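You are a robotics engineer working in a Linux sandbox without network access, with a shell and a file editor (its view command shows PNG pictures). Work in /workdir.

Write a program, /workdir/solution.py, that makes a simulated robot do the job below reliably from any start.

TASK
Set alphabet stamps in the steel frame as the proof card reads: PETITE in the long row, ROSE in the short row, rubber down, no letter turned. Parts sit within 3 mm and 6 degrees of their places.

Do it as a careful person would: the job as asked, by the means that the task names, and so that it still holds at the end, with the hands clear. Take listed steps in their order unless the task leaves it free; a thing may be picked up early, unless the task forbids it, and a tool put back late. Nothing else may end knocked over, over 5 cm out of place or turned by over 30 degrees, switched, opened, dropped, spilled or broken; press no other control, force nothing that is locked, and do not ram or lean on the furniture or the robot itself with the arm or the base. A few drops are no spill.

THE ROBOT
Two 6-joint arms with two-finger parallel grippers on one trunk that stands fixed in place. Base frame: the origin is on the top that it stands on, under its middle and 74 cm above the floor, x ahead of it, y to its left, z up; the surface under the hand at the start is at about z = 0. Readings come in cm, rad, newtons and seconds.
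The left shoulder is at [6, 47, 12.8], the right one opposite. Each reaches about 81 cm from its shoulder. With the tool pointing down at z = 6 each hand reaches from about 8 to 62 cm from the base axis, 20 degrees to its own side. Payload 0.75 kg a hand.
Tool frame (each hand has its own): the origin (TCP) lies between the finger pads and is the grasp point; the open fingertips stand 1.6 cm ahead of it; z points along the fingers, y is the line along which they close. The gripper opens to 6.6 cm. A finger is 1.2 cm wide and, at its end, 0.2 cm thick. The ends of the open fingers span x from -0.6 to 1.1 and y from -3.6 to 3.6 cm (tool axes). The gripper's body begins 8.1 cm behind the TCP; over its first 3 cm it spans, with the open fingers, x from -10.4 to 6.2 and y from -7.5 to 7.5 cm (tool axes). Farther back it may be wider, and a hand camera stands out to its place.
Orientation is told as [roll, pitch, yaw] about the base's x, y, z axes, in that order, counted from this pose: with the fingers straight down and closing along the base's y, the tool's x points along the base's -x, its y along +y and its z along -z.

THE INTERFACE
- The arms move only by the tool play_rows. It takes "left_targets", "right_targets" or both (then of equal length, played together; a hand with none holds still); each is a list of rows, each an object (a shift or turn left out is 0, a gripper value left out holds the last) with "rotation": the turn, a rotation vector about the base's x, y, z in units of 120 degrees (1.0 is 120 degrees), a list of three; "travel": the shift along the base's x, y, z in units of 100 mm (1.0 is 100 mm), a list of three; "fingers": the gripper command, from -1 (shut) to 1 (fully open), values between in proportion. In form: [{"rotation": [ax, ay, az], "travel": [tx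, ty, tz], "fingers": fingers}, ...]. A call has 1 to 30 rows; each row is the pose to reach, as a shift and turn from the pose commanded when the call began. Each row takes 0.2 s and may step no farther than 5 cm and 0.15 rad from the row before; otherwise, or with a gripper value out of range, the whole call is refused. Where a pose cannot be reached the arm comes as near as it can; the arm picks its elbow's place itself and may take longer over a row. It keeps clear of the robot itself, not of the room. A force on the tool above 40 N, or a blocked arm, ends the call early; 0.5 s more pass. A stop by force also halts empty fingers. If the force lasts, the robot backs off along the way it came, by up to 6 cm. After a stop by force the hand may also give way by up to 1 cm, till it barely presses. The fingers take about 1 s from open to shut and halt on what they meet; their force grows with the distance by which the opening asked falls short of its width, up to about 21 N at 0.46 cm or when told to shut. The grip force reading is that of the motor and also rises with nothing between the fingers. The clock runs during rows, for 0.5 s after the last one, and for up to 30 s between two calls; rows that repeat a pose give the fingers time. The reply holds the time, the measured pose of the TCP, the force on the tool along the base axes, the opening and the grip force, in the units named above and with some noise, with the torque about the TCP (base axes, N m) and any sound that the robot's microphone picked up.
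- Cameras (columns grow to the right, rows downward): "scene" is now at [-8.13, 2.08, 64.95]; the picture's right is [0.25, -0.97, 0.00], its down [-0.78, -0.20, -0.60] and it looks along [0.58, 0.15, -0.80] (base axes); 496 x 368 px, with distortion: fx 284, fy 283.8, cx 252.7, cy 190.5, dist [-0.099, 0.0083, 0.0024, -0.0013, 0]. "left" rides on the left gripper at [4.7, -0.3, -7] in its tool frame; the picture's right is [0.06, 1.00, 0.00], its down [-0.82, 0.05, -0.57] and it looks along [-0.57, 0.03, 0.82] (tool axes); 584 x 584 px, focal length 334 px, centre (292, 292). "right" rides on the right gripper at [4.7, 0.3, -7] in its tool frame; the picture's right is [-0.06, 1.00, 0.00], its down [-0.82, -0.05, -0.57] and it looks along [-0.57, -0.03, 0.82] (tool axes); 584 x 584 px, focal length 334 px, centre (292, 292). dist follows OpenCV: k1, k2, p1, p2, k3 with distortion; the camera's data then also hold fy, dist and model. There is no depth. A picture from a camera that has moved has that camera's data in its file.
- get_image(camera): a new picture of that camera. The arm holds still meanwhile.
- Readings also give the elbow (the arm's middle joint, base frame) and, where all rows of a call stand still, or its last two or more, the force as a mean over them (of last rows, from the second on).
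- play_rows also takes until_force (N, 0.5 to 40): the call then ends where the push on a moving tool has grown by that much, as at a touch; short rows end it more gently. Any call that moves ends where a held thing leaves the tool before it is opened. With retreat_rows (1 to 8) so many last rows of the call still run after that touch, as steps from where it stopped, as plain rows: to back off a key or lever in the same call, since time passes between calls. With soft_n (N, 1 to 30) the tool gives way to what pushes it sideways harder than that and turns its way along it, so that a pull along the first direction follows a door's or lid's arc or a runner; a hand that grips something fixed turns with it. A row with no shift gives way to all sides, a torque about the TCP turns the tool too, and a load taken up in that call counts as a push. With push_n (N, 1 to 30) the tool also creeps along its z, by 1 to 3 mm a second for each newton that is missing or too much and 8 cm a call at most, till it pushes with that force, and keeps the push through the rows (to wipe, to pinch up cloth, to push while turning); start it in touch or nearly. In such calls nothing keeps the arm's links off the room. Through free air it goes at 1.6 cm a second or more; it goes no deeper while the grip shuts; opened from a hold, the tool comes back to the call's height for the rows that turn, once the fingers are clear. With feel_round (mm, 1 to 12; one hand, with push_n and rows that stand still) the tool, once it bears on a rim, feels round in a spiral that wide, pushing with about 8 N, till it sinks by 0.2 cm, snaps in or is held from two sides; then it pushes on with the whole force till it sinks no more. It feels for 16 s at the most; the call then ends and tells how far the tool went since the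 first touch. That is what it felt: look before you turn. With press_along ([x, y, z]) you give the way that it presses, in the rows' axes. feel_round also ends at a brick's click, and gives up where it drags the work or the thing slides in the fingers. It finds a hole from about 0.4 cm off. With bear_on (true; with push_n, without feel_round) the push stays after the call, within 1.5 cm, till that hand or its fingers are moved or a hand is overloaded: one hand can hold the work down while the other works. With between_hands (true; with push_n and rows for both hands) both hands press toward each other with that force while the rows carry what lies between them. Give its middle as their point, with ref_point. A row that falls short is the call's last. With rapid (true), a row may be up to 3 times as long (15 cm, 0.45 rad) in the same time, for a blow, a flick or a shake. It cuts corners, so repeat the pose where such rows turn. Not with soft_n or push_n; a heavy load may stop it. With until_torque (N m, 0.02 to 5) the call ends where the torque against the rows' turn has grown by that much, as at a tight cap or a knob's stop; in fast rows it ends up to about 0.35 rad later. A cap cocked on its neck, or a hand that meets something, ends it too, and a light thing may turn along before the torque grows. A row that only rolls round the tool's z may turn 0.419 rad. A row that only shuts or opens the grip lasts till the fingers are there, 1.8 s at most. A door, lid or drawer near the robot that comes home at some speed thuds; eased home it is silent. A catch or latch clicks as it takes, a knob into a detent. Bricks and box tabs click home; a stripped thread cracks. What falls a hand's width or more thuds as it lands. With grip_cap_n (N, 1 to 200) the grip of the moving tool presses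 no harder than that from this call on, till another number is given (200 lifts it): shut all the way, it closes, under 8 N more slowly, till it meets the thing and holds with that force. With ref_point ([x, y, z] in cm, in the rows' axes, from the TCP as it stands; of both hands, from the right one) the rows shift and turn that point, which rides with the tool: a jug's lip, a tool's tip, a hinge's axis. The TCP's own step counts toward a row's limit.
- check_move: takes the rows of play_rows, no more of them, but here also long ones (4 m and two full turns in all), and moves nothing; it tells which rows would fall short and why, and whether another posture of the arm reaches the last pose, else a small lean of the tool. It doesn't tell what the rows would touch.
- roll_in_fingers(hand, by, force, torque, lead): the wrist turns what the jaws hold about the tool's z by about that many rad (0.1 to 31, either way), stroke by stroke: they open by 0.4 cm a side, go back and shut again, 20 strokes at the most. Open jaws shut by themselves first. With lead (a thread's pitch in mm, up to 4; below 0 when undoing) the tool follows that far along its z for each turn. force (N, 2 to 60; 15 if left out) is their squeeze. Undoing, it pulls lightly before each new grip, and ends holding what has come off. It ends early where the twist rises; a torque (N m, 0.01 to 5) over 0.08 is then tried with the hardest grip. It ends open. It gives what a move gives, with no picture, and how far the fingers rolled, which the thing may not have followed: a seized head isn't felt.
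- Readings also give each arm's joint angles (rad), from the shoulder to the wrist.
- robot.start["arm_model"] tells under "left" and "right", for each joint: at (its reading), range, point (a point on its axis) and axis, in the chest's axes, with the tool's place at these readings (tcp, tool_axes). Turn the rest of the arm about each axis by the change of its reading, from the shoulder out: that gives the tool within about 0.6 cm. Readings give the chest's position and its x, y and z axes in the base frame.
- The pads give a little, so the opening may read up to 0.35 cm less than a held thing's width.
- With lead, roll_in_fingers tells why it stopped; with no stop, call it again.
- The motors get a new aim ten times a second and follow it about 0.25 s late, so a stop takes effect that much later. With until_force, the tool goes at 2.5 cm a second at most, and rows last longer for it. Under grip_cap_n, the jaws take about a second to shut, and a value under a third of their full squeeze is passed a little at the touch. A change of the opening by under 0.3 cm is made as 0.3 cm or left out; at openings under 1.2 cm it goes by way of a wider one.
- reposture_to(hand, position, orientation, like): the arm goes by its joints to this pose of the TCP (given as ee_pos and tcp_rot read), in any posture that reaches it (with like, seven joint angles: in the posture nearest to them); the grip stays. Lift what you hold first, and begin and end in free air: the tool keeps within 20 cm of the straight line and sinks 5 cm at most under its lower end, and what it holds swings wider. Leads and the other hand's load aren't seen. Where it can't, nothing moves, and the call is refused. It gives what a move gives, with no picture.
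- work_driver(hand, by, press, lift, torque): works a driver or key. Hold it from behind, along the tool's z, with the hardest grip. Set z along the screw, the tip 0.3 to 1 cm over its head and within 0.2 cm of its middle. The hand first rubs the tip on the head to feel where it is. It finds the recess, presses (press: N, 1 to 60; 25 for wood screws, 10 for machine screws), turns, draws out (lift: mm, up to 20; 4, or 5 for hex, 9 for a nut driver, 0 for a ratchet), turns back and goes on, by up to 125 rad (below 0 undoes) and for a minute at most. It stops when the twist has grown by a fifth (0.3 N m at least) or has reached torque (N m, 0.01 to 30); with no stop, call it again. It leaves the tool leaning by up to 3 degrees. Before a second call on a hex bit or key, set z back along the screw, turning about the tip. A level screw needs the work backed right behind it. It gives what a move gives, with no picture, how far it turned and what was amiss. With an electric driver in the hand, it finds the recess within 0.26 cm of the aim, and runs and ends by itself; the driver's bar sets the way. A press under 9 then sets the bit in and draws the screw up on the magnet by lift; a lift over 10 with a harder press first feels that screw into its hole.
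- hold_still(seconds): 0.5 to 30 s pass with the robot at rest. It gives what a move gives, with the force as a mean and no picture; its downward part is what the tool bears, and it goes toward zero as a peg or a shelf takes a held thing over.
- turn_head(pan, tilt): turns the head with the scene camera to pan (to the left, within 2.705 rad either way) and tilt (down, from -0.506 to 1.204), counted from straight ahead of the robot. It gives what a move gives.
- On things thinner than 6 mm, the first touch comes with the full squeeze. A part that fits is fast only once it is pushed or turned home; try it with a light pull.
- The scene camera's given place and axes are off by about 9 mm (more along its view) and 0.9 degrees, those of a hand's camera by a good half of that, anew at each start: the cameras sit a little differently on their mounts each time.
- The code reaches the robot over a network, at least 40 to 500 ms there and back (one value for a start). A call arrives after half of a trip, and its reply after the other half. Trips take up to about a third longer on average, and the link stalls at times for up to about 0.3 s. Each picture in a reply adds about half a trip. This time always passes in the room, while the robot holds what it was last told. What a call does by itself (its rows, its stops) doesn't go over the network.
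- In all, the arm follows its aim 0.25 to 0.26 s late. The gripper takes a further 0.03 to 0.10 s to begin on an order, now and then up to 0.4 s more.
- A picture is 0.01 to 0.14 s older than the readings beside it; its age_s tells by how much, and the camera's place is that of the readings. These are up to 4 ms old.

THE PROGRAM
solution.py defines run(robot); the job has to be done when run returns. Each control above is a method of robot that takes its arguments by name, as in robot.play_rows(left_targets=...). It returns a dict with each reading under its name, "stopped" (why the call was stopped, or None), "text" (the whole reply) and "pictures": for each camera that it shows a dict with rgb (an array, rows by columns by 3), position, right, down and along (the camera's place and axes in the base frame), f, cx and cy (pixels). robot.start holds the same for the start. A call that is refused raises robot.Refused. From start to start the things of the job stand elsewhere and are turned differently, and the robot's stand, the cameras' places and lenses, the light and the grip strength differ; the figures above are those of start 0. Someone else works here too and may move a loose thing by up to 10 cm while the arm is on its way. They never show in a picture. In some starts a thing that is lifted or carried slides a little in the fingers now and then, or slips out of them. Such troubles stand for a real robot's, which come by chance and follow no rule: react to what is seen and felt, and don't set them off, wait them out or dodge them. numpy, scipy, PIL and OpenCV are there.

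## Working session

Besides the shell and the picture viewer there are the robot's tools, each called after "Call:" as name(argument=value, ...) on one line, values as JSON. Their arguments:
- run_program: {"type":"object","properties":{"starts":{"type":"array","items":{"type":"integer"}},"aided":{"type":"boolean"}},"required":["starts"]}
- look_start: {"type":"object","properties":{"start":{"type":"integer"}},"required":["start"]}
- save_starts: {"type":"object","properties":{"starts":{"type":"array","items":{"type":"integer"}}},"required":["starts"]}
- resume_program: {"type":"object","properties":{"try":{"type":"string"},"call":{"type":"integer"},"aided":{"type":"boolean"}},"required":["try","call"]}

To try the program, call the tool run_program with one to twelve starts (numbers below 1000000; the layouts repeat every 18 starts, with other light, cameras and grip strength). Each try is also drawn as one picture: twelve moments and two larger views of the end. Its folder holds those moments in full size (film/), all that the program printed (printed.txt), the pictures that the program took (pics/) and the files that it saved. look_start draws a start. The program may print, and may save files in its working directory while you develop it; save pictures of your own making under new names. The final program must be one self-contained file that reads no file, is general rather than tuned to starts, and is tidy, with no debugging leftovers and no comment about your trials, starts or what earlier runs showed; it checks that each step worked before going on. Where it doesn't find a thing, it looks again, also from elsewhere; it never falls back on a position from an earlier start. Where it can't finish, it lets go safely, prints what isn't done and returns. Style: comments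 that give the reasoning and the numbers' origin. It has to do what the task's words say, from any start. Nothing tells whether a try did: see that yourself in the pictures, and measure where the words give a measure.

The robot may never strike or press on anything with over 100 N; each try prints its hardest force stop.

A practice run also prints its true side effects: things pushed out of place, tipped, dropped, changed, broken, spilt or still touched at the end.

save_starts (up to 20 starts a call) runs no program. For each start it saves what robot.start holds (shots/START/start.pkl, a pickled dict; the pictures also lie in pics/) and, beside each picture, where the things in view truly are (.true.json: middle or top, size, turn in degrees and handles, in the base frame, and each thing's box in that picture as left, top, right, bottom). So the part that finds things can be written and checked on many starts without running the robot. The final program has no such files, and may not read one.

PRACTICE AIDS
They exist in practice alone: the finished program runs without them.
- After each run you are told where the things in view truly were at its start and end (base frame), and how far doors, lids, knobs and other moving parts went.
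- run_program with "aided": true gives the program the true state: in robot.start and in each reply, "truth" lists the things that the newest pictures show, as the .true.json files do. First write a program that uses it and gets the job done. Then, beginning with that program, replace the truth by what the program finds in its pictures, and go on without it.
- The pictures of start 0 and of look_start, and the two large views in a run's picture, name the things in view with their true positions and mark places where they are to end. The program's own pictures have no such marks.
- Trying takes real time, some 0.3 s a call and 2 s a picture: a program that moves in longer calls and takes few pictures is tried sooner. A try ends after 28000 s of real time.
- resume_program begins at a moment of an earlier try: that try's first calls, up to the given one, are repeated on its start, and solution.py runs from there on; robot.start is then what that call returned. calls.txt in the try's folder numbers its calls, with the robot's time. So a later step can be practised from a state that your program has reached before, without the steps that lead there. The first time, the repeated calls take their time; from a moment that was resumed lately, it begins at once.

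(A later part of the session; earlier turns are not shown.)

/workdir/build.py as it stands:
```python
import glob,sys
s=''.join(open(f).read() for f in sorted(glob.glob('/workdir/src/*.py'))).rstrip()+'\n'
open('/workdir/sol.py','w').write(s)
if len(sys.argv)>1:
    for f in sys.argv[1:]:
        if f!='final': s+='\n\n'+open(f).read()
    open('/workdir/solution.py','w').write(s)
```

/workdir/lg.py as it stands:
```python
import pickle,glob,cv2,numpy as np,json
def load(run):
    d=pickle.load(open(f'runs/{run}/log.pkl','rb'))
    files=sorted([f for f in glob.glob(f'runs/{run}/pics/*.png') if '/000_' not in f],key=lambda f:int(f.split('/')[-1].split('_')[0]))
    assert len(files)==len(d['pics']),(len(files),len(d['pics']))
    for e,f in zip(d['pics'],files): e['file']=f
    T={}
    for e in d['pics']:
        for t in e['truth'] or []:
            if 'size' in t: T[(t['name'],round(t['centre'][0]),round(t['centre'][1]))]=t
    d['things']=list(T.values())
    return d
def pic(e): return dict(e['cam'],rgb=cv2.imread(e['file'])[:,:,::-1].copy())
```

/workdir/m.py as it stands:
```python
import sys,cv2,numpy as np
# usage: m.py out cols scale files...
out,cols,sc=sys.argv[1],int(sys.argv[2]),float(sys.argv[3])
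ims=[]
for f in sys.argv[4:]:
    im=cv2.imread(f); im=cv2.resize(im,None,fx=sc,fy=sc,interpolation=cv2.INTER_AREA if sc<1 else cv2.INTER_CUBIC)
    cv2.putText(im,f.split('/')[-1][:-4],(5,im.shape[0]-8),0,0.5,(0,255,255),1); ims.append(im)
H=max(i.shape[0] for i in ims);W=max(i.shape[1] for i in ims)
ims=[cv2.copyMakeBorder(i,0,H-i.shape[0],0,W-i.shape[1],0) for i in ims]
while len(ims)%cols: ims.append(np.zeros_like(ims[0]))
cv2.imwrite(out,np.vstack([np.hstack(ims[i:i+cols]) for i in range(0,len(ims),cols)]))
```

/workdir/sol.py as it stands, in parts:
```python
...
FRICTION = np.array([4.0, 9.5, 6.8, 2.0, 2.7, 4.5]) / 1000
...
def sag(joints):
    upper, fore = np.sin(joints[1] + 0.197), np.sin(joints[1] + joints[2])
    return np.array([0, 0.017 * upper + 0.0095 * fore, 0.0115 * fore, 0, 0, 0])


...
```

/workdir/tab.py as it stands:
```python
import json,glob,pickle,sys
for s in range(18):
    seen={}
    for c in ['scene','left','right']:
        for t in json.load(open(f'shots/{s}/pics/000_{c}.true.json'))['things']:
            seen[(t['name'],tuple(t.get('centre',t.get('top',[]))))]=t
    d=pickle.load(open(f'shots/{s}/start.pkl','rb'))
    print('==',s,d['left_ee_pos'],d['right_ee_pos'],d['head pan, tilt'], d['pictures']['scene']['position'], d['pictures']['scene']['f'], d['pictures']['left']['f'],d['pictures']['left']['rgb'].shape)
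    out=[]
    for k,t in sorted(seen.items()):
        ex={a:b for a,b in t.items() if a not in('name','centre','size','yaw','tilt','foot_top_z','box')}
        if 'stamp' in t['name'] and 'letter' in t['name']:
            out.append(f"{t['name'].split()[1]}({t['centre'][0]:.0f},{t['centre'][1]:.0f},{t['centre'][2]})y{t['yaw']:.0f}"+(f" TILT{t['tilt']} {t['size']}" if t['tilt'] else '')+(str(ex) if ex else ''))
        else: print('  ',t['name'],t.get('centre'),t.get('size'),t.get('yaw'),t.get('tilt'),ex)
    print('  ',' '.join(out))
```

```bash
cd /workdir && export OMP_NUM_THREADS=1 OPENBLAS_NUM_THREADS=1 && cat data.py | head -40 && python3 - <<'E'
import lg,os
fs=[]
for run,ns in (('011_start9',(192,202,224,325,346,354)),('011_start2',(439,441,443))):
    d=lg.load(run)
    for e in d['pics']:
        if e['n'] in ns: fs.append(e['file'])
    e=[e for e in d['pics'] if e['n']==ns[1]][0]
    print(e['by']); print([t for t in e['truth'] if 'stamp' in t['name']][:3])
os.system('python3 m.py v/a.png 3 0.8 '+' '.join(fs))
E
```

```text
import pickle,glob,numpy as np,cv2,json
from scipy.spatial.transform import Rotation as Rot
R0=np.diag([-1.,1,-1])
def load(run):
    d=pickle.load(open(f'runs/{run}/log.pkl','rb'))
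    files=sorted([f for f in glob.glob(f'runs/{run}/pics/*.png') if '/000_' not in f],key=lambda f:int(f.split('/')[-1].split('_')[0]))
    pics=[e for e in d['log'] if e['k']=='pic']
    assert len(files)==len(pics),(len(files),len(pics))
    for e,f in zip(pics,files): e['file']=f
    d['pics']=pics
    return d
def T(R,p):
    M=np.eye(4);M[:3,:3]=R;M[:3,3]=p;return M
def camT(c):
    R=np.stack([c['right'],c['down'],c['along']],1); u,_,v=np.linalg.svd(R); return T(u@v,c['position'])
def toolT(r,h): return T(Rot.from_euler('xyz',r[h+'_tcp_rot']).as_matrix()@R0,r[h+'_ee_pos'])
def thingT(t): return T(Rot.from_euler('z',t['yaw'],degrees=True).as_matrix(),t['centre'])
RUNS=['004_start0','004_start3','004_start13','004_start16','004_start12']
['picture', 'look', 'watch', 'insert', 'fill']
[{'name': 'steel stamp frame', 'centre': [29.4, 7.0, 1.8], 'size': [20.0, 12.8, 2.4], 'yaw': -90.0, 'tilt': 0, 'foot_top_z': [0.6, 3.0]}, {'name': 'letter p stamp', 'centre': [32.9, 13.5, 3.7], 'size': [2.2, 2.2, 4.6], 'yaw': -90.0, 'tilt': 0, 'foot_top_z': [1.4, 6.0]}, {'name': 'letter e stamp', 'centre': [32.9, 10.9, 3.7], 'size': [2.2, 2.2, 4.6], 'yaw': -89.0, 'tilt': 0, 'foot_top_z': [1.4, 6.0]}]
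['picture', 'look', 'watch', 'insert', 'fill']
[{'name': 'steel stamp frame', 'centre': [29.4, 17.4, 1.8], 'size': [20.0, 12.8, 2.4], 'yaw': -91.0, 'tilt': 0, 'foot_top_z': [0.6, 3.0]}, {'name': 'letter p stamp', 'centre': [33.0, 23.9, 3.7], 'size': [2.2, 2.2, 4.6], 'yaw': -91.0, 'tilt': 0, 'foot_top_z': [1.4, 6.0]}, {'name': 'letter e stamp', 'centre': [32.8, 10.9, 3.7], 'size': [2.2, 2.2, 4.6], 'yaw': -91.0, 'tilt': 0, 'foot_top_z': [1.4, 6.0]}]
```

View /workdir/v/a.png

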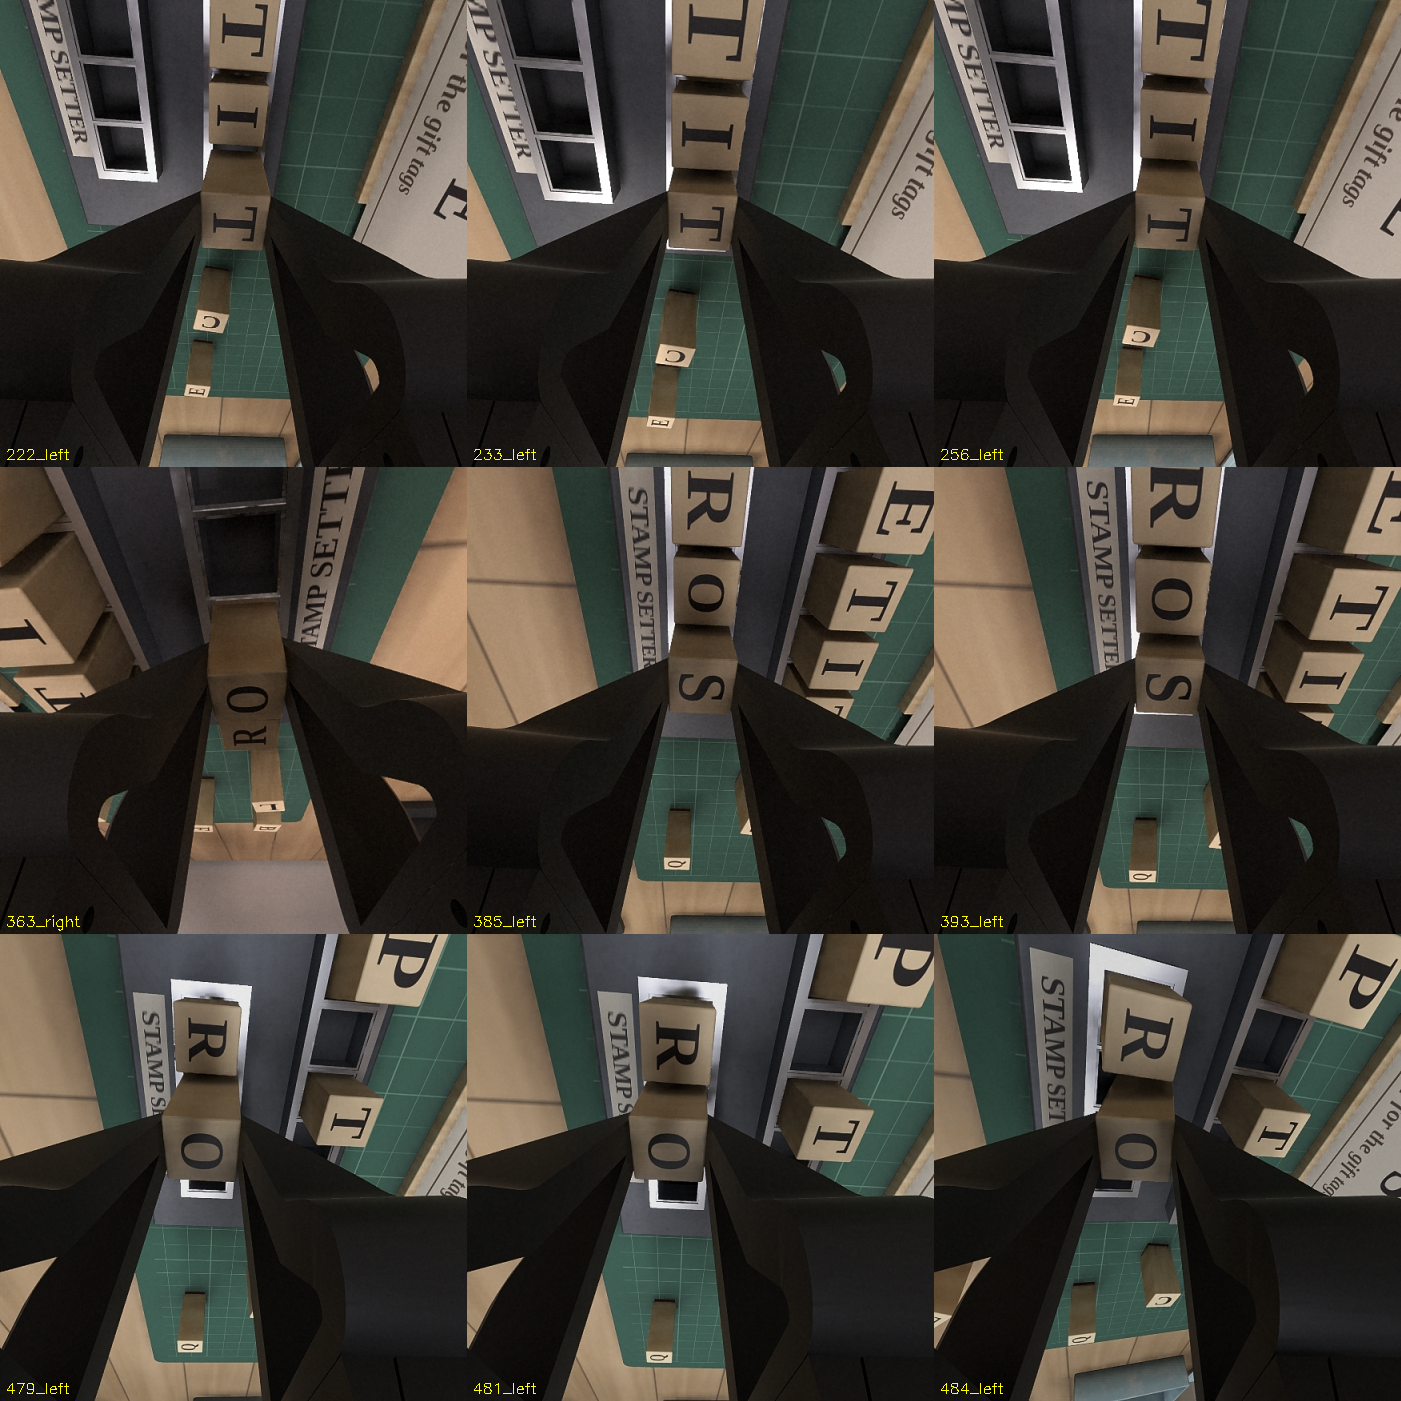

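```bash
cd /workdir && export OMP_NUM_THREADS=1 OPENBLAS_NUM_THREADS=1 && python3 build.py && cat > t20.py <<'E'
import pickle,sys,numpy as np,glob
from sol import *
import cv2
rows=[]
for run in sum([glob.glob('runs/'+a+'*') for a in sys.argv[1:]],[]):
    d=pickle.load(open(run+'/log.pkl','rb')); prev={}
    for m in d['moves']:
        p=prev.get(m['h']); prev[m['h']]=m
        if p is None: continue
        rows.append((m['aim']+sag(m['got'])-m['got'],m['got']-p['got'],m['d'],m['want']-m['got'],m['got'],m['want']-p['got']))
R,D,L,E,Q,W=[np.array(x) for x in zip(*rows)]
im=np.full((1200,1500,3),255,np.uint8)
for j in range(6):
    ox,oy=(j%2)*750+375,(j//2)*400+200
    cv2.line(im,(ox-360,oy),(ox+360,oy),(0,0,0)); cv2.line(im,(ox,oy-190),(ox,oy+190),(0,0,0))
    for s in (-1,1): cv2.line(im,(ox-360,int(oy+s*FRICTION[j]*12000)),(ox+360,int(oy+s*FRICTION[j]*12000)),(0,200,0))
    for v in (1,10,100):
        for s in(-1,1): cv2.putText(im,str(v),(int(ox+s*np.arcsinh(v)*45),oy+12),0,.4,(0,0,0))
    for r,dd,l,w in zip(R[:,j],D[:,j],L[:,j],W):
        if np.abs(w).max()>0.15: continue
        cv2.circle(im,(int(ox+np.arcsinh(dd*1000)*45),int(oy-r*12000)),2,(255,0,0) if l>0 else (0,0,255),-1)
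cv2.imwrite('v/a.png',im)
E
python3 t20.py 011
```

```text
(no output)
```

View /workdir/v/a.png

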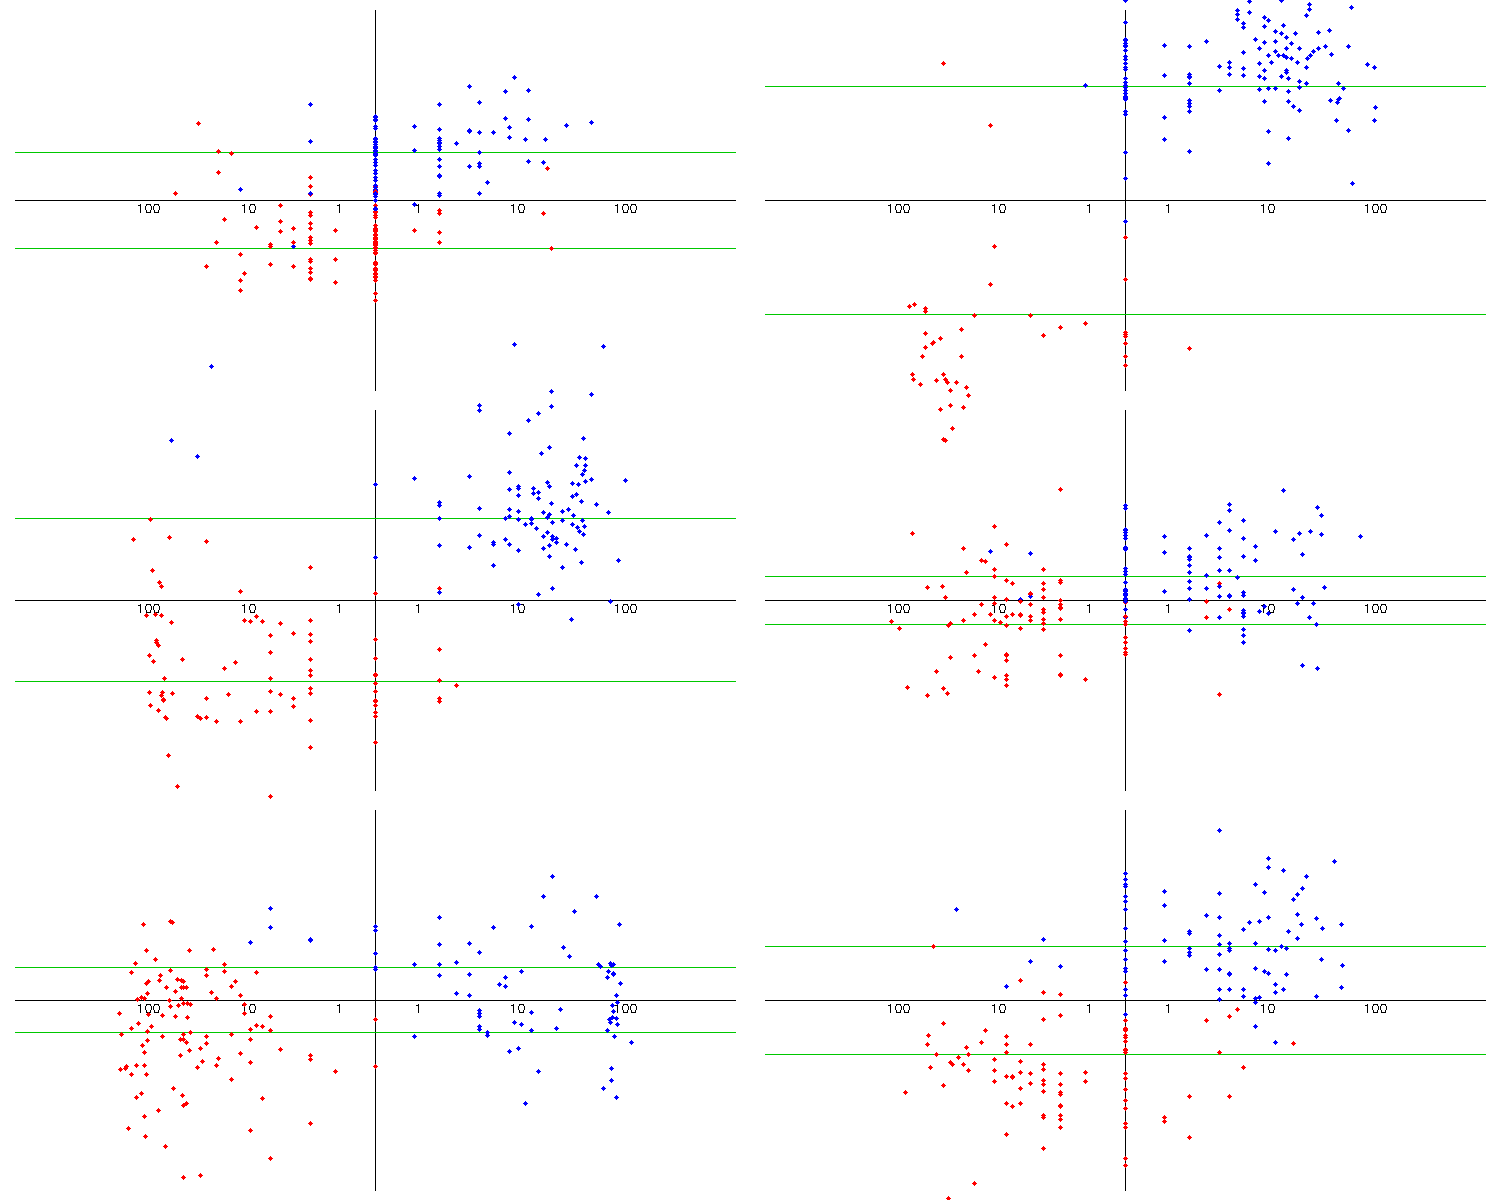

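```bash
cd /workdir
python3 tab.py 2>/dev/null | head -40 | cut -c1-250; cat build.py; cat runs/011_start9/calls.txt | sed -n 100,112p | cut -c1-250
```

```text
== 0 [32.64, 13.58, 24.49] [33.18, -11.77, 24.72] [0.258, 0.93] [-8.13  2.08 64.95] 284.0 334.1 (584, 584, 3)
   green craft board [35.0, 22.0, 0.3] [74.0, 29.0, 0.6] -90.0 0 {}
   proof card [45.1, 22.0, 6.8] [22.0, 7.8, 12.4] -90.0 0 {}
   steel stamp frame [29.4, 22.0, 1.8] [20.0, 12.8, 2.4] -90.0 0 {}
   c(32,7,2.9)y170 e(32,-8,2.9)y56 e(37,-18,1.1)y84 TILT90 [2.2, 2.2, 4.6] e(43,-8,2.9)y86 i(47,4,2.9)y-68 l(26,37,2.9)y7 o(21,1,2.9)y151 p(43,41,2.9)y-107 q(26,1,2.9)y89 r(23,50,2.9)y-65 s(36,44,2.9)y-122 t(30,55,2.9)y-168 t(31,35,2.9)y-176
== 1 [39.58, 46.84, 27.48] [26.64, -39.22, 28.2] [-0.096, 0.908] [-7.74 -0.8  65.14] 270.2 334.1 (584, 584, 3)
   keepsake box [34.5, -65.0, 2.4] [20.0, 20.0, 4.8] -90.0 0 {}
   napkin [54.9, 58.5, 2.5] None None None {'corners': [[52.9, 67.5, 4.3], [52.0, 45.8, 1.5], [61.9, 49.4, 4.8], [57.1, 68.8, 1.0]], 'top_z': 6.9, 'own_corners': [[57.9, 67.7, 0.2], [52.7, 61.9, 1.0], [56.8, 46.8, 0.0], [61.9, 49.4, 4.8]], 'lies_open
   steel stamp frame [29.4, -3.0, 1.8] [20.0, 12.8, 2.4] -90.0 0 {}
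   c(32,-18,2.9)y170 e(22,-22,2.9)y-9 e(38,-25,2.9)y64 e(47,-26,2.9)y123 f(32,18,2.9)y84 i(43,-17,2.9)y165 o(16,-27,2.3)y73 p(38,12,2.9)y90 q(26,-24,2.9)y89 r(18,33,2.3)y77 s(45,15,2.9)y-51 t(21,12,2.9)y-37 t(41,27,2.9)y28
== 2 [31.85, 15.22, 21.63] [32.83, -12.62, 21.58] [0.251, 1.016] [-8.69  1.88 64.28] 287.3 334.1 (584, 584, 3)
   green craft board [35.0, 17.4, 0.3] [74.0, 29.0, 0.6] -91.0 0 {}
   proof card [45.1, 17.2, 6.8] [22.0, 7.8, 12.4] -91.0 0 {}
   steel stamp frame [29.4, 17.4, 1.8] [20.0, 12.8, 2.4] -91.0 0 {}
   c(32,2,2.9)y169 e(38,-16,2.9)y157 e(40,-5,2.9)y66 e(44,-13,2.9)y-3 i(45,-3,2.9)y41 l(26,32,2.9)y6 o(13,-8,2.3)y-18 p(48,31,2.9)y-83 q(26,-4,2.9)y88 r(22,45,2.9)y18 s(38,38,2.9)y-91 t(34,54,2.9)y93 t(43,44,2.9)y87
== 3 [33.47, 11.03, 21.49] [32.7, -12.95, 21.61] [0.426, 1.063] [-9.46  2.96 63.94] 282.6 334.1 (584, 584, 3)
   green craft board [35.0, 12.0, 0.3] [74.0, 29.0, 0.6] -90.0 0 {}
   proof card [45.1, 12.0, 6.8] [22.0, 7.8, 12.4] -90.0 0 {}
   steel stamp frame [29.4, 12.0, 1.8] [20.0, 12.8, 2.4] -90.0 0 {}
   c(32,-3,2.9)y170 e(18,22,1.1)y-64 TILT90 [2.2, 2.2, 4.6] e(31,-15,2.9)y114 e(42,-11,2.9)y-47 i(44,-5,2.9)y-108 l(26,27,2.9)y7 o(17,-16,1.1)y74 TILT90 [2.2, 2.2, 4.6] p(36,31,2.9)y-62 q(26,-9,2.9)y89 r(23,44,2.9)y-100 s(44,28,2.9)y84 t(43,42,2.9)y-
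== 4 [40.43, 30.87, 24.02] [27.88, -7.03, 27.18] [0.332, 0.981] [-8.63  2.53 64.55] 245.7 334.1 (584, 584, 3)
   green craft board [35.0, 22.0, 0.3] [74.0, 29.0, 0.6] -90.0 0 {}
   proof card [45.1, 22.0, 6.8] [22.0, 7.8, 12.4] -90.0 0 {}
   steel stamp frame [29.4, 22.0, 1.8] [20.0, 12.8, 2.4] -90.0 0 {}
   e(27,7,2.9)y-146 e(33,-13,2.9)y125 e(40,-2,2.9)y-137 f(32,43,2.9)y84 i(46,8,2.9)y39 l(26,37,2.9)y7 o(24,-9,2.9)y89 p(40,42,2.9)y43 q(26,1,2.9)y89 r(28,55,2.9)y168 s(47,39,2.9)y140 t(42,57,2.9)y-145 t(47,45,2.9)y-167
== 5 [34.71, 6.02, 21.46] [39.93, -26.02, 21.61] [0.372, 0.916] [-8.33  3.   65.07] 271.7 334.1 (584, 584, 3)
   green craft board [34.1, 13.5, 0.3] [74.0, 29.0, 0.6] -89.0 0 {}
   proof card [44.2, 13.7, 6.8] [22.0, 7.8, 12.4] -89.0 0 {}
   steel stamp frame [28.6, 13.4, 1.8] [20.0, 12.8, 2.4] -89.0 0 {}
   c(31,-2,2.9)y171 e(34,-22,2.9)y37 e(35,-15,2.9)y57 e(39,-19,2.9)y12 i(44,-4,2.9)y158 l(25,28,2.9)y8 o(16,-15,1.1)y159 TILT90 [2.2, 2.2, 4.6] p(39,28,2.9)y-119 q(26,-8,2.9)y90 r(26,49,2.9)y-42 s(37,20,2.9)y9 t(31,44,2.9)y-82 t(46,44,2.9)y-25
== 6 [35.73, 21.71, 21.63] [27.52, -8.48, 27.35] [0.349, 0.96] [-8.54  2.71 64.71] 285.4 334.1 (584, 584, 3)
   green craft board [33.9, 22.8, 0.3] [74.0, 29.0, 0.6] -91.0 0 {}
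   proof card [44.0, 22.7, 6.8] [22.0, 7.8, 12.4] -91.0 0 {}
   steel stamp frame [28.3, 22.8, 1.8] [20.0, 12.8, 2.4] -91.0 0 {}
   c(31,8,2.9)y169 e(20,2,2.9)y17 e(32,-16,2.3)y-5 e(34,-7,2.9)y116 i(41,9,2.9)y-147 l(25,38,2.9)y7 o(22,-13,2.9)y107 p(37,4,2.9)y132 q(25,2,2.9)y89 r(20,47,2.9)y-135 s(44,42,2.9)y121 t(37,64,1.1)y179 TILT90 [2.2, 2.2, 4.6] t(46,48,2.9)y17
== 7 [32.86, 12.88, 21.57] [36.91, -19.32, 21.6] [0.354, 1.091] [-9.47  2.42 63.74] 306.4 334.1 (584, 584, 3)
   green craft board [35.0, 17.0, 0.3] [74.0, 29.0, 0.6] -90.0 0 {}
   proof card [45.1, 17.0, 6.8] [22.0, 7.8, 12.4] -90.0 0 {}
   steel stamp frame [29.4, 17.0, 1.8] [20.0, 12.8, 2.4] -90.0 0 {}
   c(32,2,2.9)y170 e(32,-12,2.9)y124 e(34,-8,2.9)y-180 e(46,-7,2.9)y133 i(39,-0,2.9)y15 l(26,32,2.9)y7 o(16,-8,2.3)y-132 p(36,39,2.9)y176 q(26,-4,2.9)y89 r(28,49,2.9)y118 s(47,36,2.9)y-126 t(18,36,1.1)y115 TILT90 [2.2, 2.2, 4.6] t(36,43,2.9)y91
import glob,sys
s=''.join(open(f).read() for f in sorted(glob.glob('/workdir/src/*.py'))).rstrip()+'\n'
open('/workdir/sol.py','w').write(s)
if len(sys.argv)>1:
    for f in sys.argv[1:]:
        if f!='final': s+='\n\n'+open(f).read()
    open('/workdir/solution.py','w').write(s)
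100 161.5 s play_rows
101 161.7 s get_image
102 162.8 s play_rows
103 163.0 s get_image
104 164.6 s play_rows
105 164.8 s get_image
106 166.1 s play_rows
107 166.3 s get_image
108 167.5 s play_rows
109 168.8 s play_rows
110 168.9 s get_image
111 169.3 s check_move
112 169.5 s check_move
```

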